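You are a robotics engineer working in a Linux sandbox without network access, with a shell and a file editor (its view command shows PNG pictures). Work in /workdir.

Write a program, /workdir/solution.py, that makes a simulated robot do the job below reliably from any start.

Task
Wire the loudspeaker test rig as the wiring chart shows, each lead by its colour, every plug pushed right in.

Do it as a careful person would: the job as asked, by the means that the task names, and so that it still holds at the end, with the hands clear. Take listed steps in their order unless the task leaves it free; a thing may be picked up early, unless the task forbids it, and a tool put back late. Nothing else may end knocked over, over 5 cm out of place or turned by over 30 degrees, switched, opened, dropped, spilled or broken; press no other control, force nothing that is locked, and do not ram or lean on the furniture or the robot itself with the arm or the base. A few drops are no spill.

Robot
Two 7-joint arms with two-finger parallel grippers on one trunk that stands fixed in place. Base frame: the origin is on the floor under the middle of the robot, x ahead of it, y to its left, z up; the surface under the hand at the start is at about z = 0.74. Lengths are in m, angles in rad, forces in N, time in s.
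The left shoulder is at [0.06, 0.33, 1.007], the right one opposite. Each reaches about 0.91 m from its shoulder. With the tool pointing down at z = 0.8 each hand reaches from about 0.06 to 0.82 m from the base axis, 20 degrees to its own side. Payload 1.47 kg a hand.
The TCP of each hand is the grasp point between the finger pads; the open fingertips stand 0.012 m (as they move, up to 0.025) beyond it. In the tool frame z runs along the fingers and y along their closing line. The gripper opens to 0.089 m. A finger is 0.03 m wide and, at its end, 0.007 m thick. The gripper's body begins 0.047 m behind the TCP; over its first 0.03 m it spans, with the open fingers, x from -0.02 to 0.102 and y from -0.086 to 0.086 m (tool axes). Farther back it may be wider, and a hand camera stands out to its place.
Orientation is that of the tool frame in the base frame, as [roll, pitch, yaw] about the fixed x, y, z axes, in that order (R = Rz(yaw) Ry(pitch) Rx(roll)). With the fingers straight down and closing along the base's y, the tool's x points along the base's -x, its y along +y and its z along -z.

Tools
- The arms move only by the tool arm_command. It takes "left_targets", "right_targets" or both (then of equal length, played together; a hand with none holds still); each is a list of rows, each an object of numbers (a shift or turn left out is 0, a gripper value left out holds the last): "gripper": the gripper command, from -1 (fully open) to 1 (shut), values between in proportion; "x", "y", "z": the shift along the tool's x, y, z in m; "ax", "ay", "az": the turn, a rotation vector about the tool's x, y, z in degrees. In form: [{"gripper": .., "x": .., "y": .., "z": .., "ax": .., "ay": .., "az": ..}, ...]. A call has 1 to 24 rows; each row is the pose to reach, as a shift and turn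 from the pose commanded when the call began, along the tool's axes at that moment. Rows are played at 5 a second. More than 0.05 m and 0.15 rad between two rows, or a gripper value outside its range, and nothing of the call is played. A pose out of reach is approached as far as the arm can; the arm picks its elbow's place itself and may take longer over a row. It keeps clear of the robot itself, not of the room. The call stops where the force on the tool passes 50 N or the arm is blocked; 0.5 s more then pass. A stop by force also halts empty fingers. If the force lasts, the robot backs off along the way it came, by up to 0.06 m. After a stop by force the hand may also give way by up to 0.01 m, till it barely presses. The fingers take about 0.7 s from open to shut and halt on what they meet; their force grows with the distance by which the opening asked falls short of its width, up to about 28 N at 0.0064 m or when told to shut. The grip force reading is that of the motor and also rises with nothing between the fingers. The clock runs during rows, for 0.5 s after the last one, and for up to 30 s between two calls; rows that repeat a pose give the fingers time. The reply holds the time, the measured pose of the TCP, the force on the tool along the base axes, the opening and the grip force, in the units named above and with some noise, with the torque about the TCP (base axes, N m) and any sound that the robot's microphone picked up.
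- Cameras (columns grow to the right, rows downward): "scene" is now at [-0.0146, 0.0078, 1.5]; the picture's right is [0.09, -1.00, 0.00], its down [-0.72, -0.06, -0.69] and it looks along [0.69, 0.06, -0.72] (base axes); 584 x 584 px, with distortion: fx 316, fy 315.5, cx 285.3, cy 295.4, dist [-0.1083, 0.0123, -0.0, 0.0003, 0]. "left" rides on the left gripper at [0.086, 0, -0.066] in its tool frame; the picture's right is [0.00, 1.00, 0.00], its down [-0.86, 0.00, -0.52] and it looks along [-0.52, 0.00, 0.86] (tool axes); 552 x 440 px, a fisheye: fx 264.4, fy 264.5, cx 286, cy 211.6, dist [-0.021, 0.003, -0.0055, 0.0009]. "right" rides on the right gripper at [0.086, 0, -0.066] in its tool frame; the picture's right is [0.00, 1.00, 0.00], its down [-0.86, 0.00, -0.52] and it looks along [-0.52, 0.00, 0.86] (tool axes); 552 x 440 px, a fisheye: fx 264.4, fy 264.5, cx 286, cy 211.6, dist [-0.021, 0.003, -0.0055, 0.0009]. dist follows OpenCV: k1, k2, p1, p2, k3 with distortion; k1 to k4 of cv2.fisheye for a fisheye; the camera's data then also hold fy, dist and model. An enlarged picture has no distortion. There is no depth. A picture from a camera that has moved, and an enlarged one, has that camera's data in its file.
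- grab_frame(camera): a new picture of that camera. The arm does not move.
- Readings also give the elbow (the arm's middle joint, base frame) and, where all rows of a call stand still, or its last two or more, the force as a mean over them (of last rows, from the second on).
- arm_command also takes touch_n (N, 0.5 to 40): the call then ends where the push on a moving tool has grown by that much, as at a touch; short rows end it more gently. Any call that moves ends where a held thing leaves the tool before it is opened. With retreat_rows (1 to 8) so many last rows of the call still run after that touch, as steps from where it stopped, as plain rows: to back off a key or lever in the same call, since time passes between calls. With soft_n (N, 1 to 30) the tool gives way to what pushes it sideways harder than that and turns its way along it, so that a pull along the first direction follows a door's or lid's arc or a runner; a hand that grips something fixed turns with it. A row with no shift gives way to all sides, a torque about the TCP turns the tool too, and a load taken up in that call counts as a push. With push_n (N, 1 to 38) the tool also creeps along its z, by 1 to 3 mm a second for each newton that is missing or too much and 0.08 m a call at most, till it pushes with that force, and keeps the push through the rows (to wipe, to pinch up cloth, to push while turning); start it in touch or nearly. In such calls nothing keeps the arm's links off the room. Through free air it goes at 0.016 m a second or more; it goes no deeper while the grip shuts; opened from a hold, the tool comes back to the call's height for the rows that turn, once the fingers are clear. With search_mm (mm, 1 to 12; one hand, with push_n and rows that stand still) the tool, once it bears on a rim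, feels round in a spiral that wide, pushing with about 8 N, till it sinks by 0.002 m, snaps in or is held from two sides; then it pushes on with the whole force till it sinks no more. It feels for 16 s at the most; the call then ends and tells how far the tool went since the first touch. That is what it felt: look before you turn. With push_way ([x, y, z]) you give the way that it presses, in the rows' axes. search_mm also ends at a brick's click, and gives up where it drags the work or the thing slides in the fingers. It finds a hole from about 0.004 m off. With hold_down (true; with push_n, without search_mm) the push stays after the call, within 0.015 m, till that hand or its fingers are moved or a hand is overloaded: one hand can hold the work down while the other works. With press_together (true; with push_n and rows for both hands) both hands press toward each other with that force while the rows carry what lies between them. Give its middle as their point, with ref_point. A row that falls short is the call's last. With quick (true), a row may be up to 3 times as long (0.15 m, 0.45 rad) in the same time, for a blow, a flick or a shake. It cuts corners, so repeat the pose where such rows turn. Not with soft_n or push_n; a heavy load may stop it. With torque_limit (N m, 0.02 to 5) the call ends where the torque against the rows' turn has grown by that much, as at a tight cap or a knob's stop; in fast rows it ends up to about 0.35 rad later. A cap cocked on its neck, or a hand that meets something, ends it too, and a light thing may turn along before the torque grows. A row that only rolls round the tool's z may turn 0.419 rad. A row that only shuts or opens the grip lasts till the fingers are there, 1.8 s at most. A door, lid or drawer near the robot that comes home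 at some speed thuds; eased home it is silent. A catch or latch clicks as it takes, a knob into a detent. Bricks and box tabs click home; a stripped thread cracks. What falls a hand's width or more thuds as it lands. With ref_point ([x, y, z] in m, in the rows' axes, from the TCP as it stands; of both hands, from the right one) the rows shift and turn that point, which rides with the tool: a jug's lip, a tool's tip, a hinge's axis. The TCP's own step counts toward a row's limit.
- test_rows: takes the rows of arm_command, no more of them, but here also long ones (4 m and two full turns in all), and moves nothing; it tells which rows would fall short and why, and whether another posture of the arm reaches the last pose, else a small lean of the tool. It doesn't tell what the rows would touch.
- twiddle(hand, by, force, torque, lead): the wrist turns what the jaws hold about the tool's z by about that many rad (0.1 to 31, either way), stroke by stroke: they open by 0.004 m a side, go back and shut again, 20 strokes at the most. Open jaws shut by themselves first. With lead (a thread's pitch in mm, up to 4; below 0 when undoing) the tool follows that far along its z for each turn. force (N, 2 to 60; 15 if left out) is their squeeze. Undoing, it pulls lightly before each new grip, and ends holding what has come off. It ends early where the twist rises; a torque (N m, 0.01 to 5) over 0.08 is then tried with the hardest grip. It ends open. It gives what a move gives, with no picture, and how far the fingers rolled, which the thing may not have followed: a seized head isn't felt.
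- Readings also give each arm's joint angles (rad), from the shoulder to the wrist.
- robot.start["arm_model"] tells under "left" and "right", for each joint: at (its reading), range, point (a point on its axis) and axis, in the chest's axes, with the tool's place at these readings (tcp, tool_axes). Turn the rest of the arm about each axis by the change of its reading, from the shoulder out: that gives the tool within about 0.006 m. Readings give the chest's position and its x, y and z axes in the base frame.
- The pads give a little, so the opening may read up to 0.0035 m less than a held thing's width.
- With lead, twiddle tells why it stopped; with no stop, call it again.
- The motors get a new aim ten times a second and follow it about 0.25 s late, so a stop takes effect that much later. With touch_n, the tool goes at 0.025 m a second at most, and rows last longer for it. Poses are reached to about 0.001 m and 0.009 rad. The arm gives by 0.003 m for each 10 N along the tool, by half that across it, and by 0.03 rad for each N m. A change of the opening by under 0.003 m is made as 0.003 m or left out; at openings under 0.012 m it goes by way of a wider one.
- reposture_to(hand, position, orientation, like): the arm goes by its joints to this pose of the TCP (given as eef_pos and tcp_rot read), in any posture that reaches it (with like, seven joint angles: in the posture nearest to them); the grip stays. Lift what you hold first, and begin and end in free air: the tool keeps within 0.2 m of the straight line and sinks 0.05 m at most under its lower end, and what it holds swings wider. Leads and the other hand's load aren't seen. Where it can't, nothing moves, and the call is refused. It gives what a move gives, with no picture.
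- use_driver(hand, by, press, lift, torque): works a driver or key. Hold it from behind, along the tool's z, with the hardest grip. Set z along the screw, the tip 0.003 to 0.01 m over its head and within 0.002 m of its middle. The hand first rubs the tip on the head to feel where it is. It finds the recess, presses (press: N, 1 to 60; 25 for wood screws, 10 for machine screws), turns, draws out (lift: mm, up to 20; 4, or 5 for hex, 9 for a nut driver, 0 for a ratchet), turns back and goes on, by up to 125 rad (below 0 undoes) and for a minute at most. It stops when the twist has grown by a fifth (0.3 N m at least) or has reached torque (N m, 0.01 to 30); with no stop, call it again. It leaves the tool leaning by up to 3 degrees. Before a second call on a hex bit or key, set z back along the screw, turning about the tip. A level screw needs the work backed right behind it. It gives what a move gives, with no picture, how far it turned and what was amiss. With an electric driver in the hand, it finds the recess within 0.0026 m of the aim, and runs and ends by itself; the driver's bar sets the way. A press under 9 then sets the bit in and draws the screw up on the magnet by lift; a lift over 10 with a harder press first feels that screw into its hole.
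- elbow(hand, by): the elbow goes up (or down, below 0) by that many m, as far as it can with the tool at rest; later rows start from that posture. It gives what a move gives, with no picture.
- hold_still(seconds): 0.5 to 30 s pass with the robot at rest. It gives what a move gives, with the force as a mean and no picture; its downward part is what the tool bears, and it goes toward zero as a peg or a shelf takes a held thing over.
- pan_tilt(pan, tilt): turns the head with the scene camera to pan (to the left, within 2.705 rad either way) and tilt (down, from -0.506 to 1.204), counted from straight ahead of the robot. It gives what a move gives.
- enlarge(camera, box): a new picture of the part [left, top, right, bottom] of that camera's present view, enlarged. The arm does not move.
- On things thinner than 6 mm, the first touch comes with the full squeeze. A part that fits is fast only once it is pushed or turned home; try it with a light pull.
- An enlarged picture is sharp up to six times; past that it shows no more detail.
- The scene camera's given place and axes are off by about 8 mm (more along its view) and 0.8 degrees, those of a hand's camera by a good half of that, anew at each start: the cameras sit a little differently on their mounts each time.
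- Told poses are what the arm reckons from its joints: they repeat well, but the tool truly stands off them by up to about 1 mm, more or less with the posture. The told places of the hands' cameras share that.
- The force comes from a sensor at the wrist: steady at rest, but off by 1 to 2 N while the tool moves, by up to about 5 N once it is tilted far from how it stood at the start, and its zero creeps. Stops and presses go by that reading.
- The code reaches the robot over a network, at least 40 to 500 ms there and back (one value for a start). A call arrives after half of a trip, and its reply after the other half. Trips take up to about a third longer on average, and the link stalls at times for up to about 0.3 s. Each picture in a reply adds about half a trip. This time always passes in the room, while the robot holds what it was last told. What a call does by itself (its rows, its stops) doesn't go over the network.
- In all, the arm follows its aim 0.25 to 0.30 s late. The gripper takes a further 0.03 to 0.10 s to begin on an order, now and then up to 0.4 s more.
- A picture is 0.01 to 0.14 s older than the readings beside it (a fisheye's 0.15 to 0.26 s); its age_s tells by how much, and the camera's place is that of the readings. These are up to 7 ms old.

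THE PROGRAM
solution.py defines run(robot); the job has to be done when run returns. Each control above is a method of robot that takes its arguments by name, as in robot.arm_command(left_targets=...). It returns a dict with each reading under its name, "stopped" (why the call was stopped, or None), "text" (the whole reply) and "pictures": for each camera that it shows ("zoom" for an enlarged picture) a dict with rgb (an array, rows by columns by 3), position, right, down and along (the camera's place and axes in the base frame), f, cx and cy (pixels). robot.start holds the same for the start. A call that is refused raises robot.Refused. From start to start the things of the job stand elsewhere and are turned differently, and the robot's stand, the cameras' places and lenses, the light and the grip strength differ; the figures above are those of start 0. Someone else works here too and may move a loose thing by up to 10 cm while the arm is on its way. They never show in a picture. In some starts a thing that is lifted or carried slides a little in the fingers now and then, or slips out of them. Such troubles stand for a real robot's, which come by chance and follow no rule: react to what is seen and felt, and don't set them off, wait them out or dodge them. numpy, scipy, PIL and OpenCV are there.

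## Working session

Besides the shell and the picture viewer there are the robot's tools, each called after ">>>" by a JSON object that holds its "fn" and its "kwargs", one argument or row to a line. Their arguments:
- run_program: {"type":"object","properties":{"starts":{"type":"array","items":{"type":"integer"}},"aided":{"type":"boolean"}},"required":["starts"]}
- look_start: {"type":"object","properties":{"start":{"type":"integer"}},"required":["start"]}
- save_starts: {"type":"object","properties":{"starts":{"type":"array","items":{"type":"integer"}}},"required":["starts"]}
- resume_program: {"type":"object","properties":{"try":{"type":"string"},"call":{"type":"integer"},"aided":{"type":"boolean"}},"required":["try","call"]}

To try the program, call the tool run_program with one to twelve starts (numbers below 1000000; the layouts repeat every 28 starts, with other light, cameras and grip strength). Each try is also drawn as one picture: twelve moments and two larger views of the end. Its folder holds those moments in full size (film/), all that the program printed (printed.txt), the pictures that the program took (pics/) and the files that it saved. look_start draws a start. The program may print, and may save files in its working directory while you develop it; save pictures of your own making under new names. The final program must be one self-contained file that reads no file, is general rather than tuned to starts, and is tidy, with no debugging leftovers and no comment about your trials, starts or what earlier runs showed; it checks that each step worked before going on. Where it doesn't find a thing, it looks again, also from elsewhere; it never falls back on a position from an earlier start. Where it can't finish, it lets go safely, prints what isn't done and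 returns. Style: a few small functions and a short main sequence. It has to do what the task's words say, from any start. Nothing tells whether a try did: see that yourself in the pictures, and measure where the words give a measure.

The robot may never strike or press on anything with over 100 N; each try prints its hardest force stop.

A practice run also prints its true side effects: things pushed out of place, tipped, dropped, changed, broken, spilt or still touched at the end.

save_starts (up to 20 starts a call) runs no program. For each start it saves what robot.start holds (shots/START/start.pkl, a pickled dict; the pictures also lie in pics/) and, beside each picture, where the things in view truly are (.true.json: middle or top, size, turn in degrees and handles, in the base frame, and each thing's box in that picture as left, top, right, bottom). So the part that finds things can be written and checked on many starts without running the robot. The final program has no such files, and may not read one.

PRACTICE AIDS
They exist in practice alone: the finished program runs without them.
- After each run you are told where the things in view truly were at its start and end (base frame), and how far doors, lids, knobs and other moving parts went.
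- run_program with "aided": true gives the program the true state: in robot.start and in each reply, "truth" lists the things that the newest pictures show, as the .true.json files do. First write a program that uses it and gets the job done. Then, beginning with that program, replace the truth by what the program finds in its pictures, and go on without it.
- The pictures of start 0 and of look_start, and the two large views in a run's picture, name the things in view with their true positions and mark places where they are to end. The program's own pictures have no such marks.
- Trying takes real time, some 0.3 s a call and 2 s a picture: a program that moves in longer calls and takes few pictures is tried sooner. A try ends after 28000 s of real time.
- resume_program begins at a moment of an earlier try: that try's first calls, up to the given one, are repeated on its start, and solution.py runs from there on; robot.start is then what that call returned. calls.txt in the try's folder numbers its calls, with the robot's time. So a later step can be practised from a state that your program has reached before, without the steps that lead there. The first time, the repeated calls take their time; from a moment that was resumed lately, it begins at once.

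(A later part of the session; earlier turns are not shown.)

```bash
cd /workdir/dev; wc -l src/*; cat src/00_head* src/10_geometry* src/20_arm*
```

```text
   58 src/00_head.py
  103 src/10_geometry.py
  162 src/20_arm.py
  115 src/30_rig.py
  164 src/40_survey.py
  155 src/50_plugs.py
  209 src/60_choose.py
  264 src/70_work.py
 1230 total
"""Wire the loudspeaker test rig as its chart shows.

The rig is found in the first pictures, a hand's camera is calibrated on its
sockets and the chart is read.  Then, lead by lead, each plug is found, taken
by its barrel, stood upright over its socket, aimed by sight and pushed home.
"""
from collections import Counter, namedtuple
from contextlib import suppress
from itertools import product

import cv2
import numpy as np
from scipy.ndimage import map_coordinates
from scipy.optimize import least_squares
from scipy.spatial.transform import Rotation

UP = np.array([0.0, 0.0, 1.0])

# The rig, in its own frame: u along the row of sockets from the first one,
# v toward the chart, w up from the lids.
SOCKET_U = np.array([0, 34, 99, 133, 167, 232, 266, 300, 334, 399, 433, 467]) / 1000
LIDS = [(-0.027, 0.061, (45, 80, 135)), (0.072, 0.194, (185, 180, 160)),
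        (0.205, 0.361, (45, 45, 50)), (0.372, 0.494, (115, 130, 140))]
LID_FRONT, LID_BACK, RIG_HEIGHT = -0.041, 0.058, 0.046
TABLE_Z, WALL_V = 0.74, 0.50
CHART_AXES = np.array([[1, 0, 0], [0, 0.5, 0.866], [0, -0.866, 0.5]]).T
CHART_FOOT, CHART_SIZE = np.array([0.01, 0.30, -RIG_HEIGHT]), (0.42, 0.30)

# The plugs: metal pin, coloured barrel, black strain relief.
BARREL = 0.028
STIFF_END, LEASH = 0.09, 0.32  # a lead drags like a stiff end with a string on it
ARCH = 0.1  # a lead's second plug is lifted by so much more, so that the cord stands up clear of the sockets
Kind = namedtuple('Kind', 'rgb radius pin pin_radius')
Plug = namedtuple('Plug', 'front axis')  # the middle of the barrel's front, and the way the pin points
KINDS = {'green': Kind((30, 130, 60), 0.006, 0.014, 0.00175),
         'white': Kind((220, 220, 220), 0.006, 0.014, 0.00175),
         'yellow': Kind((210, 165, 25), 0.006, 0.014, 0.00175),
         'purple': Kind((115, 50, 160), 0.006, 0.014, 0.00175),
         'red': Kind((185, 35, 35), 0.007, 0.030, 0.0032),
         'blue': Kind((30, 80, 185), 0.007, 0.030, 0.0032)}

# The hand, in the tool frame.
CAMERA_AT = np.array([0.086, 0.0, -0.066])
CAMERA_AXES = np.array([[0, 1, 0], [-0.8563, 0, -0.5165], [-0.5165, 0, 0.8563]]).T
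FINGER_END, FINGER_HALF, FULL_GAP = 0.0245, 0.015, 0.089
LEAN = np.radians(13)  # of the fingers over a plug's cord, so that the hand clears the lids with the plug upright
HAND_BALLS = np.array(
    [(0, side * y, z, r) for side in (-1, 1) for y, z, r in
     [(0.012, 0, 0.008), (0.018, -0.025, 0.015), (0.05, -0.05, 0.017), (0.022, -0.09, 0.037), (0.015, -0.125, 0.037)]]
    + [(0, 0, -0.18, 0.045), (0, 0, -0.25, 0.05), (0.086, 0, -0.066, 0.022)])


class Trouble(Exception):
    """A step did not work."""


class Hemmed(Trouble):
    """A plug cannot be taken properly where it lies."""
# ---------------------------------------------------------------- geometry

def unit(v):
    return v / np.maximum(np.linalg.norm(v, axis=-1, keepdims=True), 1e-12)


def level(heading):
    """The level unit vector at this heading."""
    return np.stack([np.cos(heading), np.sin(heading), np.zeros_like(heading)], -1)


def heading_of(v):
    return np.arctan2(v[..., 1], v[..., 0])


def wrap(angle):
    return (angle + np.pi) % (2 * np.pi) - np.pi


def tool_axes(pose):
    """A pose is x, y, z, the heading of the camera's side, the fingers' tilt that way, and their roll to the left."""
    out, tilt, roll = level(pose[..., 3]), pose[..., 4:5], pose[..., 5:]
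    up = np.cos(roll) * UP - np.sin(roll) * np.cross(UP, out)
    x = np.cos(tilt) * out + np.sin(tilt) * up
    z = np.sin(tilt) * out - np.cos(tilt) * up
    return np.stack([x, np.cross(z, x), z], -1)


def pose_with(point, at, heading, tilt, roll=0.0):
    """The pose that brings a point of the tool frame to a place."""
    pose = np.concatenate([at, np.stack(np.broadcast_arrays(heading, tilt, roll), -1)], -1)
    pose[..., :3] -= tool_axes(pose) @ point
    return pose


def shifted(pose, by):
    return pose + np.r_[by, 0, 0, 0]


def between(start, end, step, swing):
    """Poses on the straight way from `start` to `end`, no more than `step` metres and `swing` radians apart."""
    change = end - start
    size = max(np.linalg.norm(change[..., :3], axis=-1).max() / step,
               np.linalg.norm(change[..., 3:], axis=-1).max() / swing)
    return [start + t * change for t in np.linspace(0, 1, int(size) + 2)[1:]]


def turn(vector):
    return Rotation.from_rotvec(vector).as_matrix()


def turn_of(matrix):
    return Rotation.from_matrix(matrix).as_rotvec()


def climb(score, start, spread, rounds=7, count=160):
    """Maximise `score`, which rates many rows of parameters at once."""
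    random = np.random.default_rng(0)
    mean, cover = np.array(start, float), np.diag(np.square(spread))
    for _ in range(rounds):
        tries = random.multivariate_normal(mean, cover, count, method='cholesky')
        tries[0] = mean
        best = tries[np.argsort(-score(tries))[:count // 8]]
        mean, cover = best.mean(0), 0.8 * np.cov(best.T) + 0.2 * cover
    return mean, score(mean[None])[0]


def project(picture, points):
    """The pixels at which a picture shows these points."""
    d = points - picture['position']
    x, y, z = d @ picture['right'], d @ picture['down'], d @ picture['along']
    k, r = picture.get('dist'), np.hypot(x, y) + 1e-12
    if picture.get('model') == 'fisheye':
        t = np.arctan2(r, z)
        bent = t * np.polyval([k[3], k[2], k[1], k[0], 1], t * t)
    else:
        bent = r / np.maximum(z, 1e-6)
        if k is not None:
            bent = bent * np.polyval([k[4], k[1], k[0], 1], bent * bent)
    return np.stack([picture['cx'] + picture['f'] * bent * x / r,
                     picture['cy'] + picture.get('fy', picture['f']) * bent * y / r], -1)


def within(picture, points, border=0):
    pixels, size = project(picture, points), np.array(picture['rgb'].shape[1::-1])
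    return np.all((pixels > border) & (pixels < size - 1 - border), -1)


def sample(image, pixels):
    """Values of an image at a two-dimensional array of pixels; zero outside it."""
    return cv2.remap(image, np.clip(pixels, -9, 9999).astype(np.float32), None, cv2.INTER_LINEAR)


def plane(origin, across, along, first, second):
    """A grid of points: `first` steps along `across` by column, `second` along `along` by row."""
    return origin + first[None, :, None] * across + second[:, None, None] * along


def remount(picture, error):
    """The picture with its camera shifted and turned by `error`, in the camera's axes."""
    axes = np.column_stack([picture['right'], picture['down'], picture['along']])
    right, down, along = (axes @ turn(error[3:])).T
    return dict(picture, position=picture['position'] + axes @ error[:3], right=right, down=down, along=along)
# ---------------------------------------------------------------- arms

class Chain:
    """An arm's kinematics, for many postures at once."""

    def __init__(self, start, side):
        model, chest = start['arm_model'][side], np.array(start['chest axes'])
        self.zero, self.limits = np.array(model['at']), np.array(model['range']).T
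        self.points = np.array(model['point']) @ chest + start['chest position']
        self.axes = unit(np.array(model['axis']) @ chest)
        self.tcp = np.array(model['tcp']) @ chest + start['chest position']
        self.tool = (np.array(model['tool_axes']) @ chest).T
        self.cross = np.array([np.cross(np.eye(3), axis) for axis in self.axes])

    def forward(self, q):
        """The tool's place and axes, and each joint's point and axis."""
        angle = (q - self.zero)[..., None, None]
        turns = np.eye(3) + np.sin(angle) * self.cross + (1 - np.cos(angle)) * (self.cross @ self.cross)
        axes, shift, points, joints = np.eye(3), np.zeros((len(q), 3)), [], []
        for i in range(7):
            points.append(axes @ self.points[i] + shift)
            axes = axes @ turns[:, i]
            joints.append(axes @ self.axes[i])
            shift = points[i] - axes @ self.points[i]
        return axes @ self.tcp + shift, axes @ self.tool, np.stack(points, 1), np.stack(joints, 1)

    def follow(self, q, poses, steps=3):
        """The postures at which the least joint motion from `q` reaches these poses, and by how much they miss."""
        wanted = tool_axes(poses)
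        for step in range(steps + 1):
            tcp, tool, points, joints = self.forward(q)
            miss = np.hstack([poses[:, :3] - tcp, 0.3 * turn_of(wanted @ tool.swapaxes(1, 2))])
            if step < steps:
                rates = np.concatenate([np.cross(joints, tcp[:, None] - points), 0.3 * joints], 2)
                square = rates.swapaxes(1, 2) @ rates + 3e-4 * np.eye(6)
                change = (rates @ np.linalg.solve(square, miss[..., None]))[..., 0]
                change *= np.minimum(1, 0.4 / (np.abs(change).max(1, keepdims=True) + 1e-9))
                q = np.clip(q + change, *self.limits)
        return q, np.linalg.norm(miss, axis=1)

    def reach(self, poses, swings=0):
        """Postures for these poses, with the elbow swung to the side by so much, and by how much they miss."""
        hand, bearings = self.axes[0, 2].round(), heading_of(poses[:, :3] - self.points[0])
        q = np.tile([0, 0, 0, 1.9, 0, 1.2, 0], (len(poses), 1))
        q[:, 0], q[:, 2], q[:, 6] = hand * bearings + swings, -swings, wrap(hand * (bearings - poses[:, 3]))
        return self.follow(q, poses, 16)

    def postures(self, pose):
        """Postures for a pose, with the elbow swung to several sides."""
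        q, miss = self.reach(np.tile(pose, (9, 1)), np.linspace(-1.2, 1.2, 9))
        return q[miss < 0.001]

    def balls(self, q):
        """Centres and radii of balls that cover the arm and the hand, without the fingertips."""
        tcp, tool, points, joints = self.forward(q)
        elbow, wrist = points[:, 3], points[:, 5]
        bend = wrist + joints[:, 4] * np.sum((elbow - wrist) * joints[:, 4], 1, keepdims=True)
        links = [elbow + 0.065 * joints[:, 3], elbow - 0.065 * joints[:, 3], bend, (bend + wrist) / 2, wrist]
        hand = tcp[:, None] + HAND_BALLS[:, :3] @ tool.swapaxes(1, 2)
        return np.concatenate([np.stack(links, 1), hand], 1), np.r_[0.055, 0.055, 0.055, 0.06, 0.06, HAND_BALLS[:, 3]]


class Arm:
    """One arm with its hand and camera."""

    def __init__(self, robot, side):
        self.robot, self.side = robot, side
        self.chain = Chain(robot.start, side)
        self.reading = robot.start
        self.lens = robot.start['pictures'][side]
        self.mount_error, self.cast = np.zeros(6), np.ones(3)

    def read(self, name):
        return np.array(self.reading[f'{self.side}_{name}'])

    @property
    def axes(self):
        return Rotation.from_euler('xyz', self.read('tcp_rot')).as_matrix()

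    @property
    def pose(self):
        x, y, z = self.axes.T
        return np.r_[self.read('eef_pos'), heading_of(np.cross(UP, y)), np.arctan2(x[2], -z[2]), -np.arcsin(y[2])]

    def at(self, point):
        """Where a point of the tool frame is."""
        return self.read('eef_pos') + self.axes @ point

    def play(self, poses, gap=None, **options):
        """Run through these poses, one a row; tells whether the hand was stopped."""
        poses, tool = np.array(poses), self.axes
        steps = np.hstack([(poses[:, :3] - self.pose[:3]) @ tool, np.degrees(turn_of(tool.T @ tool_axes(poses)))])
        rows = [dict(zip(('x', 'y', 'z', 'ax', 'ay', 'az'), step)) for step in steps.tolist()]
        if gap is not None:
            rows[0]['gripper'] = float(1 - 2 * gap / FULL_GAP)
        self.reading = self.robot.arm_command(**{f'{self.side}_targets': rows}, **options)
        return bool(self.reading['stopped'])

    def move(self, *way, gap=None, step=0.04):
        """Go straight from pose to pose and come to rest."""
        way = joined(self.pose, way)
        poses = [pose for leg in zip(way, way[1:]) for pose in between(*leg, step, 0.13)] + [way[-1]]
        for part in np.array_split(poses, (len(poses) + 21) // 22):
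            q = self.read('joint angles')[None]  # DEV
            for pose in part: q = self.chain.follow(q, pose[None])[0]  # DEV
            stopped = self.play(part, gap)
            log('   move', self.side, len(part), 'off', ((self.pose - part[-1])[:3] * 1000).round(1), 'q', self.read('joint angles').round(2), 'elbow', self.read('elbow').round(2), 'unforeseen', np.abs(q[0] - self.read('joint angles')).max().round(2), 'near', NOW['near'](self))  # DEV
            if stopped or np.linalg.norm(self.pose[:3] - part[-1, :3]) > 0.015:
                raise Trouble(f'the {self.side} arm did not get there')
            gap = None

    def shift(self, by, **options):
        self.move(shifted(self.pose, by), **options)

    def feel(self, by, force, step=0.003):
        """Go by this much or until the hand is pushed back with `force`; tells whether it was."""
        step = max(step, np.linalg.norm(by) / 23)
        return self.play(between(self.pose, shifted(self.pose, by), step, 1), touch_n=force)

    def nudge(self, by):
        """Ask for a small shift, whatever the hand is pressed against; tells whether the hand was stopped."""
        return self.play([shifted(self.pose, by)] * 2)

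    def grip(self, gap):
        self.play([self.pose], gap)

    def swing(self, pose, posture):
        """Go by the joints to a pose, in the given posture."""
        try:
            self.reading = self.robot.reposture_to(
                hand=self.side, position=pose[:3].tolist(), like=posture.tolist(),
                orientation=Rotation.from_matrix(tool_axes(pose)).as_euler('xyz').tolist())
        except self.robot.Refused as refusal:
            raise Trouble(str(refusal))
        log('   swing', self.side, 'off', (self.pose - pose)[:3] * 1000, 'q', self.read('joint angles').round(2), 'dq', (self.read('joint angles') - posture).round(2), 'elbow', self.read('elbow').round(2))  # DEV
        if self.reading['stopped']:
            raise Trouble(f'the {self.side} arm was stopped')

    def camera(self):
        """The hand's camera as the robot would tell it."""
        right, down, along = (self.axes @ CAMERA_AXES).T
        return dict(self.lens, position=self.at(CAMERA_AT), right=right, down=down, along=along)

    def snap(self, points, margin=12):
        """An enlarged picture of these points, as it comes."""
        pixels = project(remount(self.camera(), self.mount_error), np.asarray(points))
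        size = np.array(self.lens['rgb'].shape[1::-1])
        half = np.clip(np.ptp(pixels, axis=0).max() / 2 + margin, 46, 200)
        middle = np.clip((pixels.min(0) + pixels.max(0)) / 2, half, size - half)
        box = np.r_[middle - half, middle + half].round().astype(int)
        return self.robot.enlarge(camera=self.side, box=box.tolist())['pictures']['zoom']

    def look(self, points, margin=12):
        """An enlarged picture of these points, with the camera's true place and its colour cast."""
        return dict(remount(self.snap(points, margin), self.mount_error), cast=self.cast)


def joined(start, way):
    """The way from `start` on, with headings that turn the short way round."""
    way = np.vstack([start, way])
    way[:, 3] = np.unwrap(way[:, 3])
    return way
```

```bash
cd /workdir/dev; cat src/30_rig* src/40_survey*
```

```text
# ---------------------------------------------------------------- the rig and the room round it

class Rig:
    """The row of boxes with its sockets, and the room that is left round it."""

    def __init__(self, origin, heading):
        self.put(origin, heading)
        self.chart = CHART_FOOT - [0.05, 0, 0], CHART_SIZE[0] + 0.15
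        self.filled, self.mistaken, self.home_u = {}, [], 0.22

    def put(self, origin, heading):
        self.origin, self.heading, self.axes = np.array(origin), heading, turn(heading * UP)
        self.sockets = self.at(SOCKET_U[:, None] * [1, 0, 0])

    def at(self, local):
        return self.origin + np.asarray(local) @ self.axes.T

    def local(self, points):
        return (points - self.origin) @ self.axes

    def pose(self, u, v, w, heading=0.0, tilt=0.0):
        """A pose in the rig's frame; at heading 0 the camera is on the side away from the chart."""
        return np.r_[self.at([u, v, w]), self.heading - np.pi / 2 + heading, tilt, 0]

    @property
    def home(self):
        return self.pose(self.home_u, 0.12, 0.23)

    def distance(self, points):
        """How far these points are from the table, the wall and all that stands there."""
        def from_box(p, low, high):
            return np.linalg.norm(np.maximum(np.maximum(low - p, p - high), 0), axis=-1)
        p, (foot, width) = self.local(points), self.chart
        gaps = [p[..., 2] + RIG_HEIGHT, WALL_V - p[..., 1],
                from_box(p, [LIDS[0][0], LID_FRONT, -1], [LIDS[-1][1], LID_BACK, 0]),
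                from_box(p, [LIDS[-1][1] + 0.035, -0.1, -1], [2, 1, 0]),
                from_box((p - foot) @ CHART_AXES, [0, 0, -0.15], [width, CHART_SIZE[1], 0])]
        gaps += [from_box(p, [SOCKET_U[i], 0, 0], [SOCKET_U[i], 0, 0.04]) - 0.007 for i in self.filled]
        return np.min(gaps, 0)


def nearness(arm, rig, q, miss=0):
    """How near postures come to things, the joints' ends and the end of reach: 1 is too near."""
    centres, radii = arm.chain.balls(q)
    play = np.minimum(q - arm.chain.limits[0], arm.chain.limits[1] - q)
    return np.column_stack([np.exp((radii - rig.distance(centres)) / (0.2 * radii)), np.exp(-(play - 0.01) / 0.1),
                            np.exp((0.55 - q[:, 3]) / 0.2), np.zeros(len(q)) + miss / 0.002])


def plan(arm, rig, ways, costs, may_swing, leeway):
    """The best of these ways, which begin at one pose: its number and a posture to swing to first."""
    ways, now = np.array([joined(arm.pose, way) for way in ways]), arm.read('joint angles')
    q, worst, limit = now[None], 0, np.maximum(leeway, 1.1 * nearness(arm, rig, now[None]))
    for pose in between(ways[0, 0], ways[0, 1], 0.06, 0.3):
        q, miss = arm.chain.follow(q, pose[None])
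        worst = np.maximum(worst, nearness(arm, rig, q, miss))
    postures = arm.chain.postures(ways[0, 1]) if may_swing else np.zeros((0, 7))
    worst = np.vstack([worst] + [nearness(arm, rig, np.linspace(now, end, 13)[1:]).max(0) for end in postures])
    effort = np.r_[0, 0.15 + 0.1 * np.abs(postures - now).max(1, initial=0)]
    starts = np.vstack([q, postures])
    start, way = np.nonzero(np.tile(np.all(worst < limit, 1, keepdims=True), len(ways)))
    q, worst = starts[start], worst[start]
    for leg in range(1, ways.shape[1] - 1):
        for poses in between(ways[:, leg], ways[:, leg + 1], 0.06, 0.3):
            if len(q):
                q, miss = arm.chain.follow(q, poses[way])
                worst = np.maximum(worst, nearness(arm, rig, q, miss))
                start, way, q, worst = (x[np.all(worst < limit, 1)] for x in (start, way, q, worst))
    if not len(q):
        raise Trouble(f'the {arm.side} arm has no clear way')
    cost = worst.sum(1) + effort[start] + (costs + np.zeros(len(ways)))[way]
    best = cost.argmin()
    log('  plan', cost[best].round(2), way[best], 'of', len(ways), 'swing' * bool(start[best]), {k: v for k, v in enumerate(worst[best].round(1).tolist()) if v > 0.1})  # DEV
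    NOW['cost'] = cost[best], worst[best]  # DEV
    return way[best], starts[start[best]] if start[best] else None


def set_out(arm, rig, ways, costs=0, may_swing=True, leeway=1.0):
    """Go to where the ways begin, in a posture that suits the best of them; gives its number."""
    best, posture = plan(arm, rig, ways, costs, may_swing, leeway)
    if posture is not None:
        arm.swing(ways[best][0], posture)
        best, _ = plan(arm, rig, ways, costs, False, 1.2 * leeway)
    if np.abs(wrap(arm.pose - ways[best][0])).max() > 0.01:
        arm.move(ways[best][0])
    return best


def park(arm, rig):
    """Take the hand up and out to its own side."""
    shoulder, pose = arm.chain.points[0], arm.pose
    above, ways = np.r_[pose[:2], max(pose[2], 1.08), pose[3:]], []
    for bearing in np.sign(shoulder[1]) * np.arange(0.6, -0.7, -0.2):
        turned = bearing - heading_of(pose[:3] - shoulder)
        ways.append([above, np.r_[shoulder + 0.38 * level(bearing) + 0.12 * UP, pose[3] + turned, 0, 0]])
    arm.move(*ways[set_out(arm, rig, ways, np.arange(len(ways)), may_swing=False)])


def go_home(arm, rig):
    """Bring the open hand to its place over the leads, where the upper arm leans out a little."""
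    while np.linalg.norm(rig.home[:2] - arm.chain.points[0, :2]) < 0.54:
        rig.home_u += 0.01
    inward = (rig.home - arm.pose)[:3] * [1, 1, 0]
    rise = rig.home[2] + 0.06 * (rig.local(arm.pose[:3])[1] > 0.25) - arm.pose[2]
    for leeway in 1, 2, np.inf:
        with suppress(Trouble):
            if rise > 0.01:
                ways = [[arm.pose, shifted(arm.pose, rise * UP + share * inward)] for share in (0, 0.25, 0.5, 1)]
                arm.move(ways[set_out(arm, rig, ways, np.arange(4), False, leeway)][1])
                rise = 0
            set_out(arm, rig, [[rig.home]], leeway=leeway)
            if arm.read('finger_gap') < 0.08:
                arm.grip(FULL_GAP)
            return
    raise Trouble(f'the {arm.side} arm has no clear way back')
# ---------------------------------------------------------------- finding the rig and reading the chart

def match_lids(pictures, step=0.005):
    """The score and the rig of the best fit of the four lids to the pictures as seen from above."""
    u, v = np.meshgrid(np.arange(-0.045, 0.51, step), np.arange(-0.06, 0.08, step))
    pattern = np.full(u.shape + (3,), 135, np.float32)
    for first, last, rgb in LIDS:
        pattern[(u > first) & (u < last) & (v > LID_FRONT) & (v < LID_BACK)] = rgb
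    vivid = np.float32(2 * np.eye(3) - 0.5)
    middle, span = np.array([0.55, 0, TABLE_Z + RIG_HEIGHT]), np.arange(-0.65, 0.65, step)
    best = -1, None
    for heading in np.radians(np.arange(-90, 90, 2.0)):
        axes = turn(heading * UP)
        grid = plane(middle, axes[:, 0], axes[:, 1], span, span)
        scores = [cv2.matchTemplate(sample(p['rgb'], project(p, grid)) @ vivid, pattern @ vivid, cv2.TM_CCOEFF_NORMED)
                  for p in pictures]
        score = np.sum(np.clip(scores, 0, 1) ** 2, 0)
        if score.max() > best[0]:
            corner = grid[np.unravel_index(score.argmax(), score.shape)]
            best = score.max(), Rig(corner - axes @ [u[0, 0], v[0, 0], 0], heading)
    return best


def find_rig(robot):
    """Where the rig roughly is; the head looks round if the first pictures do not show it."""
    pictures = list(robot.start['pictures'].values())
    for pan in (0.0, -0.5, 0.5, None):
        score, rig = match_lids(pictures)
        if score > 0.55:
            return rig
        if pan is not None:
            robot.pan_tilt(pan=pan, tilt=0.85)
            pictures = pictures[:3] + [robot.grab_frame(camera='scene')['pictures']['scene']]
    raise Trouble('the rig was not found')


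def ringness(picture, grid, radius):
    """For each point of a grid, how much the picture round it consists of rings, from 0 to 1."""
    grey = cv2.GaussianBlur(sample(picture['rgb'], project(picture, grid)).mean(2, dtype=np.float32), (0, 0), 0.7)
    n = round(radius / np.linalg.norm(grid[0, 1] - grid[0, 0]))
    band = np.ceil(np.hypot(*np.mgrid[-n:n + 1, -n:n + 1])).clip(1)

    def mean(image, mask):
        return cv2.filter2D(image, -1, np.float32(mask / mask.sum()))
    middle = mean(grey, band <= n)
    rings = sum((band == k).sum() * (mean(grey, band == k) - middle) ** 2 for k in range(1, n + 1))
    whole = cv2.erode(np.uint8(within(picture, grid)), np.uint8(band <= n), borderValue=0)
    return whole * rings / (band <= n).sum() / (mean(grey * grey, band <= n) - middle ** 2 + 20)


def find_socket(picture, guess, reach, radius=0.0085, step=0.0003):
    """The middle of the socket near `guess`, at its height, or None."""
    span = np.arange(-1, 1, step / (reach + radius)) * (reach + radius)
    score = ringness(picture, plane(guess, *np.eye(3)[:2], span, span), radius)
    row, column = np.unravel_index(score.argmax(), score.shape)
    near = score[row - 1:row + 2, column - 1:column + 2]
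    NOW['ring'] = score.max()  # DEV
    if score.max() < 0.55 or near.min() <= 0:
        return None
    fine = [(a - c) / (2 * (a - 2 * b + c)) for a, b, c in (near[1], near[:, 1])]
    return guess + np.r_[span[[column, row]] + step * np.array(fine), 0]


def find_row(pictures, rig, step=0.001):
    """Shift and turn the rig so that its sockets fall on rings."""
    u, v = np.arange(-0.06, 0.53, step), np.arange(-0.06, 0.06, step)
    score = np.max([ringness(p, plane(rig.origin, *rig.axes.T[:2], u, v), 0.0085) for p in pictures], 0)
    score = cv2.dilate(score, np.ones((3, 3)))
    across, share = np.arange(-0.044, 0.045, 0.002), SOCKET_U / SOCKET_U[-1]
    ends = np.array(list(product(np.arange(-0.03, 0.031, 0.002), np.arange(-0.018, 0.019, 0.006), across, across)))
    start, stretch, first, last = ends.T[..., None]
    columns, rows = SOCKET_U + start + stretch * (share - 0.5), first + (last - first) * share
    total = score[np.rint((rows - v[0]) / step).astype(int), np.rint((columns - u[0]) / step).astype(int)].mean(1)
    start, _, first, last = ends[total.argmax()]
    log('row', total.max(), ends[total.argmax()])  # DEV
    if total.max() < 0.4:
        raise Trouble('the sockets were not found')
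    rig.put(rig.at([start, first, 0]), rig.heading + (last - first) / SOCKET_U[-1])


def adjust(arm, rig, pictures, reach):
    """Fit the camera's mount and the sockets to the rings in the pictures; gives the misses in metres."""
    seen = []
    for picture in pictures:
        true = remount(picture, arm.mount_error)
        found = {i: find_socket(true, rig.sockets[i], reach) for i in np.flatnonzero(within(true, rig.sockets))}
        found = {i: place for i, place in found.items() if place is not None}
        if found:
            places = np.array(list(found.values()))
            scale = ((places - true['position']) @ true['along'])[:, None] / true['f']
            seen.append((picture, list(found), project(true, places), scale))
    if not seen:
        raise Trouble('the sockets were not found')

    def misses(x):
        rig.put(x[6:9], x[9])
        return np.concatenate([(project(remount(picture, x[:6]), rig.sockets[which]) - pixels) * scale
                               for picture, which, pixels, scale in seen]).ravel()
    fit = least_squares(lambda x: np.r_[misses(x) / 0.0003, x[:3] / 0.006, x[3:6] / 0.008,
                                        (x[8] - TABLE_Z - RIG_HEIGHT) / 0.004],
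                        np.r_[arm.mount_error, rig.origin, rig.heading], loss='soft_l1', x_scale=0.001)
    arm.mount_error = fit.x[:6]
    log('adjust', [len(s[1]) for s in seen], (fit.x[:6] * 1000).round(1), fit.x[6:10], np.percentile(np.abs(misses(fit.x)), [50, 90, 100]) * 1000)  # DEV
    return np.abs(misses(fit.x))


def calibrate(arm, rig):
    """Find the sockets and the true mount of the hand's camera, from several sides."""
    pictures = [arm.snap(rig.sockets[part], 40) for part in (slice(0, 4), slice(4, 8), slice(8, 12))]
    find_row([remount(p, arm.mount_error) for p in pictures], rig)
    adjust(arm, rig, pictures, 0.012)
    for u, v, w, heading, tilt in [(0.10, 0.0, 0.09, -1.2, 0), (0.15, 0.05, 0.07, 0, 1.2),
                                   (0.32, 0.05, 0.07, 0, 1.2), (0.36, 0.0, 0.09, 1.2, 0)]:
        changes = np.array(list(product([0, -0.4, 0.4, -0.8, 0.8], [1, 0.7, 0.3], [0, -0.08, 0.08])))
        ways = [[rig.home, rig.pose(u + du, v, w, heading + turned, tilt * share)] for turned, share, du in changes]
        arm.move(ways[set_out(arm, rig, ways, np.abs(changes - [0, 1, 0]) @ [2, 4, 4])][1])
        nearest = np.argsort(np.linalg.norm(rig.sockets - arm.at([0, 0, 0.05]), axis=1))[:4]
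        pictures.append(arm.snap(rig.sockets[nearest], 25))
        adjust(arm, rig, pictures, 0.012)
        arm.move(rig.home)
    misses = adjust(arm, rig, pictures, 0.003)
    dump('calib', pictures=pictures, error=arm.mount_error, origin=rig.origin, heading=rig.heading, sockets=rig.sockets)  # DEV
    if np.sum(misses < 0.001) < 30:
        raise Trouble("the hand's camera could not be calibrated")
    table = plane(rig.at([0.1, 0.08, -RIG_HEIGHT]), *rig.axes.T[:2], *np.tile(np.arange(0, 0.2, 0.004), (2, 1)))
    picture = arm.look(table.reshape(-1, 3))
    grey = np.median(sample(picture['rgb'], project(picture, table)), (0, 1))
    arm.cast = grey / grey.mean()


def chart_dots(picture, rig, step=0.001):
    """The colours and the places of the chart's twelve dots."""
    axes, u, up = rig.axes @ CHART_AXES, np.arange(-0.1, 0.56, step), np.arange(0.13, 0.25, step)
    grid = plane(rig.at(CHART_FOOT), axes[:, 0], axes[:, 1], u, up)
    discs = cv2.dilate(ringness(picture, grid, 0.014), np.ones((3, 3)))
    share = SOCKET_U / SOCKET_U[-1]
    heights = np.arange(0.14, 0.24, 0.002)
    rows = np.array([(start, width, height - rise, height + rise) for start, width, height, rise in product(
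        np.arange(-0.09, 0.14, 0.002), np.arange(0.34, 0.41, 0.003), heights, np.arange(-0.008, 0.009, 0.004))])
    columns = np.rint((rows[:, :1] + rows[:, 1:2] * share - u[0]) / step).astype(int)
    lines = np.rint((rows[:, 2:3] + (rows[:, 3:] - rows[:, 2:3]) * share - up[0]) / step).astype(int)
    best = discs[lines, columns].mean(1).argmax()
    flat = cv2.GaussianBlur(sample(picture['rgb'], project(picture, grid)), (0, 0), 2)
    log('chart', discs[lines[best], columns[best]].round(2), rows[best])  # DEV
    return flat[lines[best], columns[best]] / picture['cast'], grid[lines[best], columns[best]]


def read_chart(arm, rig):
    """Which two sockets each colour joins; also notes where the chart stands."""
    for u, tilt in (0.22, -0.8), (0.14, -0.6), (0.30, -0.6), (0.22, -0.3):
        way = [rig.home, rig.pose(u, 0.12, 0.23, 0, tilt)]
        set_out(arm, rig, [way])
        arm.move(way[1])
        picture = arm.look(rig.at([[-0.06, 0.39, 0.11], [0.54, 0.39, 0.11]]), 0)
        dump('chart', pictures=[picture], origin=rig.origin, heading=rig.heading)  # DEV
        arm.move(rig.home)
        colours, places = chart_dots(picture, rig)
        wanted = chroma(np.array([kind.rgb for kind in KINDS.values()]))
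        nearest = np.linalg.norm(chroma(colours)[:, None] - 0.85 * wanted, axis=2).argmin(1)
        wiring = {colour: np.flatnonzero(nearest == k).tolist() for k, colour in enumerate(KINDS)}
        if all(len(sockets) == 2 for sockets in wiring.values()):
            rig.chart = np.r_[rig.local(places[[0, -1]])[:, 0].mean() - 0.225, CHART_FOOT[1:]], 0.45
            return wiring
    raise Trouble('the chart could not be read')
```

```bash
cd /workdir/dev; cat src/50_plugs*
```

```text
# ---------------------------------------------------------------- seeing plugs

def chroma(rgb):
    """Colours without their brightness."""
    return (rgb + 6) / (rgb + 6).sum(-1, keepdims=True) - 1 / 3


def features(picture, colour):
    """For each pixel: how much it has this plug colour, and the logarithms of its red, green and blue."""
    rgb = cv2.GaussianBlur(picture['rgb'].astype(np.float32), (0, 0), 1.0) / np.float32(picture['cast'])
    found, wanted = chroma(rgb), chroma(np.float32(KINDS[colour].rgb))
    if colour == 'white':
        size = 2 * min(round(0.017 * picture['f'] / (picture['position'][2] - TABLE_Z)), 100) + 1
        ground = cv2.medianBlur(np.uint8(rgb.max(2).clip(0, 255)), size)
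        tint = np.clip(np.log((rgb.mean(2) + 8) / (ground + 8.0)) / 0.25, -0.3, 1)
        tint *= np.clip(2 - np.linalg.norm(found, axis=2) / 0.04, 0, 1)
    else:
        along = found @ unit(wanted)
        aside = np.linalg.norm(found - along[..., None] * unit(wanted), axis=2)
        tint = np.clip(1.8 * (along - 1.3 * aside) / np.linalg.norm(wanted), 0, 1)
    return np.dstack([tint, np.log(rgb + 8)]).astype(np.float32)


def spot_plugs(pictures, colour, middle, axes, size):
    """How much a plug seems to lie at each of many places and headings round `middle`: scores, places, headings."""
    u, v = (np.arange(-n // 2 - 34, n // 2 + 34) / 1000 for n in np.rint(np.array(size) * 1000))
    grid, headings, total = plane(middle, *axes.T[:2], u, v), np.arange(0, 2 * np.pi, np.pi / 16), []
    for picture in pictures:
        view = cv2.GaussianBlur(sample(features(picture, colour), project(picture, grid)), (0, 0), 1.2)
        view[~within(picture, grid, 3)] = np.nan
        tint, light, scores = view[..., 0], view[..., 1:].max(2), []
        for c, s in zip(np.cos(headings), np.sin(headings)):
            def at(image, *places):
                steps = [(round(34 + a * s + b * c), round(34 + a * c - b * s)) for a, b in places]
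                return np.array([image[i:i + len(v) - 68:2, j:j + len(u) - 68:2] for i, j in steps])
            barrel = at(tint, *product((-8, 0, 8), (-3.5, 3.5)))
            round_it = at(tint, (-6, 12), (6, 12), (-6, -12), (6, -12), (22, 5), (22, -5), (-21, 0))
            fill = np.clip((barrel.mean(0) + barrel.min(0)) / 2 - round_it, -0.5, 1).mean(0).clip(0)
            dark = at(light, (-21, 10), (-21, -10), (0, 0)).mean(0) - at(light, (-19, 0), (-21, 0)).mean(0)
            cord = np.fmax.reduce(at(tint, *product((-31,), (-6, -3, 0, 3, 6))), initial=0)
            scores.append(fill * np.clip(dark / 0.6, 0, 1) * np.clip(0.5 + cord, 0, 1))
        total.append(scores)
    total = np.array(total)
    total = np.nansum(total, 0) / np.isfinite(total).sum(0).clip(1)
    return total, grid[34:-34:2, 34:-34:2], headings + heading_of(axes[:, 0])


def peaks(scores, places, headings, least):
    """The separate best places of such a map, as scores and plugs."""
    best, found = scores.max(0), []
    while best.max() > least and len(found) < 6:
        where = np.unravel_index(best.argmax(), best.shape)
        axis = level(headings[scores[:, where[0], where[1]].argmax()])
        found.append((best.max(), Plug(places[where] + axis * BARREL / 2, axis)))
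        best[np.linalg.norm(places - places[where], axis=2) < 0.025] = 0
    return found


def outline(kind, fronts, axes, eye):
    """Points on the outlines of plugs as seen from `eye`, their outward normals, and which part each is of."""
    sight = unit(fronts - axes * BARREL / 2 - eye)
    away = np.sum(axes * sight, 1, keepdims=True)
    side, ahead = unit(np.cross(axes, sight)), unit(axes - away * sight)
    bulge, marks = np.sign(away) * unit(away * axes - sight), []

    def edge(part, radius, *distances):
        for distance, sign in product(distances, (-1, 1)):
            marks.append((fronts + distance * axes + sign * radius * side, sign * side, part))

    def rim(part, radius, distance, bend, facing, *shares):
        for share in np.r_[shares, np.negative(shares)]:
            rest = np.sqrt(1 - share ** 2)
            marks.append((fronts + distance * axes + radius * (share * side + bend * rest * bulge),
                          unit(bend * facing * share * np.abs(away) * side + facing * rest * ahead), part))
    edge('barrel', kind.radius, *np.linspace(-BARREL + 0.002, -0.002, 6))
    rim('front', kind.radius - 0.0005, -0.0002, 1, 1, 0.15, 0.45, 0.75)
    rim('barrel', kind.radius - 0.0005, 0.0004 - BARREL, -1, -1, 0.78, 0.88)
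    rim('neck', np.where(away > 0, 0.00375, -kind.radius), -BARREL, 1, -1, 0.15, 0.45)
    edge('relief', 0.0033, -BARREL - 0.0045)
    edge('relief', 0.0030, -BARREL - 0.0075)
    edge('pin', kind.pin_radius, *(kind.pin * np.array([0.55, 0.8])))
    rim('pin', kind.pin_radius / 2, kind.pin, 1, 1, 0.3)
    points, normals, parts = zip(*marks)
    return np.stack(points, 1), np.stack(normals, 1), np.array(parts)


def outline_steps(picture, image, kind, fronts, axes, blur):
    """By how much the image is higher inside these plugs' outlines than outside, and the part at each point."""
    points, normals, parts = outline(kind, fronts, axes, picture['position'])
    inside, outside = (sample(image, project(picture, points + sign * blur * normals)) for sign in (-1, 1))
    return (inside - outside) * within(picture, points)[..., None], parts


def lying_score(picture, image, kind, fronts, axes, blur):
    """How well the picture shows these plugs from the side, where their colour stands out."""
    step, parts = outline_steps(picture, image, kind, fronts, axes, blur)
    tint, light, any_edge = step[..., 0], step[..., 1:].mean(2), np.linalg.norm(step[..., 1:], axis=2)
    return np.select([parts == 'relief', parts == 'pin'], [np.tanh(-light / 0.5), np.tanh(any_edge / 0.5)],
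                     0.7 * np.tanh(1.2 * tint) + 0.3 * np.tanh(any_edge / 0.8)).mean(1)


def upright_score(picture, image, kind, fronts, axes, also):
    """How well the picture shows these plugs from behind: by the relief, the front's edge and one more part."""
    step, parts = outline_steps(picture, image[..., 1:], kind, fronts, axes, 0.00035)
    edge = np.linalg.norm(step, axis=2)
    edge /= edge + 0.25
    return (0.27 * np.tanh(step[:, parts == 'neck'].max(2)).mean(1) + 0.33 * edge[:, parts == 'front'].mean(1)
            + 0.12 * np.tanh(-step[:, parts == 'relief'].max(2) / 0.6).mean(1) + 0.28 * edge[:, parts == also].mean(1))


def fit_plug(pictures, colour, guess):
    """The plug that best fits the outlines in the pictures, and its score."""
    views = [(picture, features(picture, colour)) for picture in pictures]

    def plugs(x):
        axes = level(x[:, 3]) * np.cos(x[:, 4:]) - UP * np.sin(x[:, 4:])
        return x[:, :3] + axes * BARREL / 2, axes
    x = np.r_[guess.front - guess.axis * BARREL / 2, heading_of(guess.axis), np.arcsin(-guess.axis[2])]
    for blur, spread in (0.0025, 1.0), (0.0012, 0.4), (0.0005, 0.15):
        x, score = climb(lambda x: np.mean([lying_score(*view, KINDS[colour], *plugs(x), blur) for view in views], 0),
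                         x, spread * np.array([0.003, 0.003, 0.004, 0.15, 0.25]))
    front, axis = plugs(x[None])
    return score, Plug(front[0], axis[0])


def fit_held(arm, picture, colour, guess):
    """The score and the plug between the fingers, which may have slid along its axis or turned, in the tool frame."""
    image, axes, tcp = features(picture, colour), arm.axes, arm.pose[:3]

    def plugs(x):
        slide, aside, lean, skew = x[:, :1], x[:, 1:2], x[:, 2] + np.arcsin(guess.axis[2]), x[:, 3]
        axis = unit(np.column_stack([-np.cos(lean), skew, np.sin(lean)]))
        pivot = (guess.front + (slide - 0.02) * guess.axis) * [1, 0, 1] + aside * [0, 1, 0]
        return pivot + 0.02 * axis, axis

    def score(x):
        front, axis = plugs(x)
        seen = upright_score(picture, image, KINDS[colour], tcp + front @ axes.T, axis @ axes.T, 'pin')
        return seen - 0.02 * np.log1p(np.square(x / [0.003, 0.002, 0.06, 0.015])).sum(1)
    grid = np.array(list(product(np.arange(-0.01, 0.01, 0.0004), np.arange(-0.0028, 0.003, 0.0007),
                                 np.arange(-0.25, 0.25, 0.0125), (-0.045, 0, 0.045))))
    scores = np.concatenate([score(part) for part in np.array_split(grid, 4)])
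    x, best = climb(score, grid[scores.argmax()], [0.0003, 0.0004, 0.008, 0.01], 5)
    front, axis = plugs(x[None])
    return best, Plug(front[0], axis[0])


def standing(picture, colour, place):
    """By how much the plug in the socket at this place stands proud."""
    heights = np.arange(-0.003, KINDS[colour].pin, 0.0002)
    fronts, axes = place + heights[:, None] * UP, np.tile(-UP, (len(heights), 1))
    scores = upright_score(picture, features(picture, colour), KINDS[colour], fronts, axes, 'barrel')
    log('  standing', colour, round(heights[scores.argmax()] * 1000, 1), round(scores.max(), 2))  # DEV
    dump('seat', pictures=[picture], colour=colour, socket=place, height=heights[scores.argmax()])  # DEV
    return heights[scores.argmax()]
```

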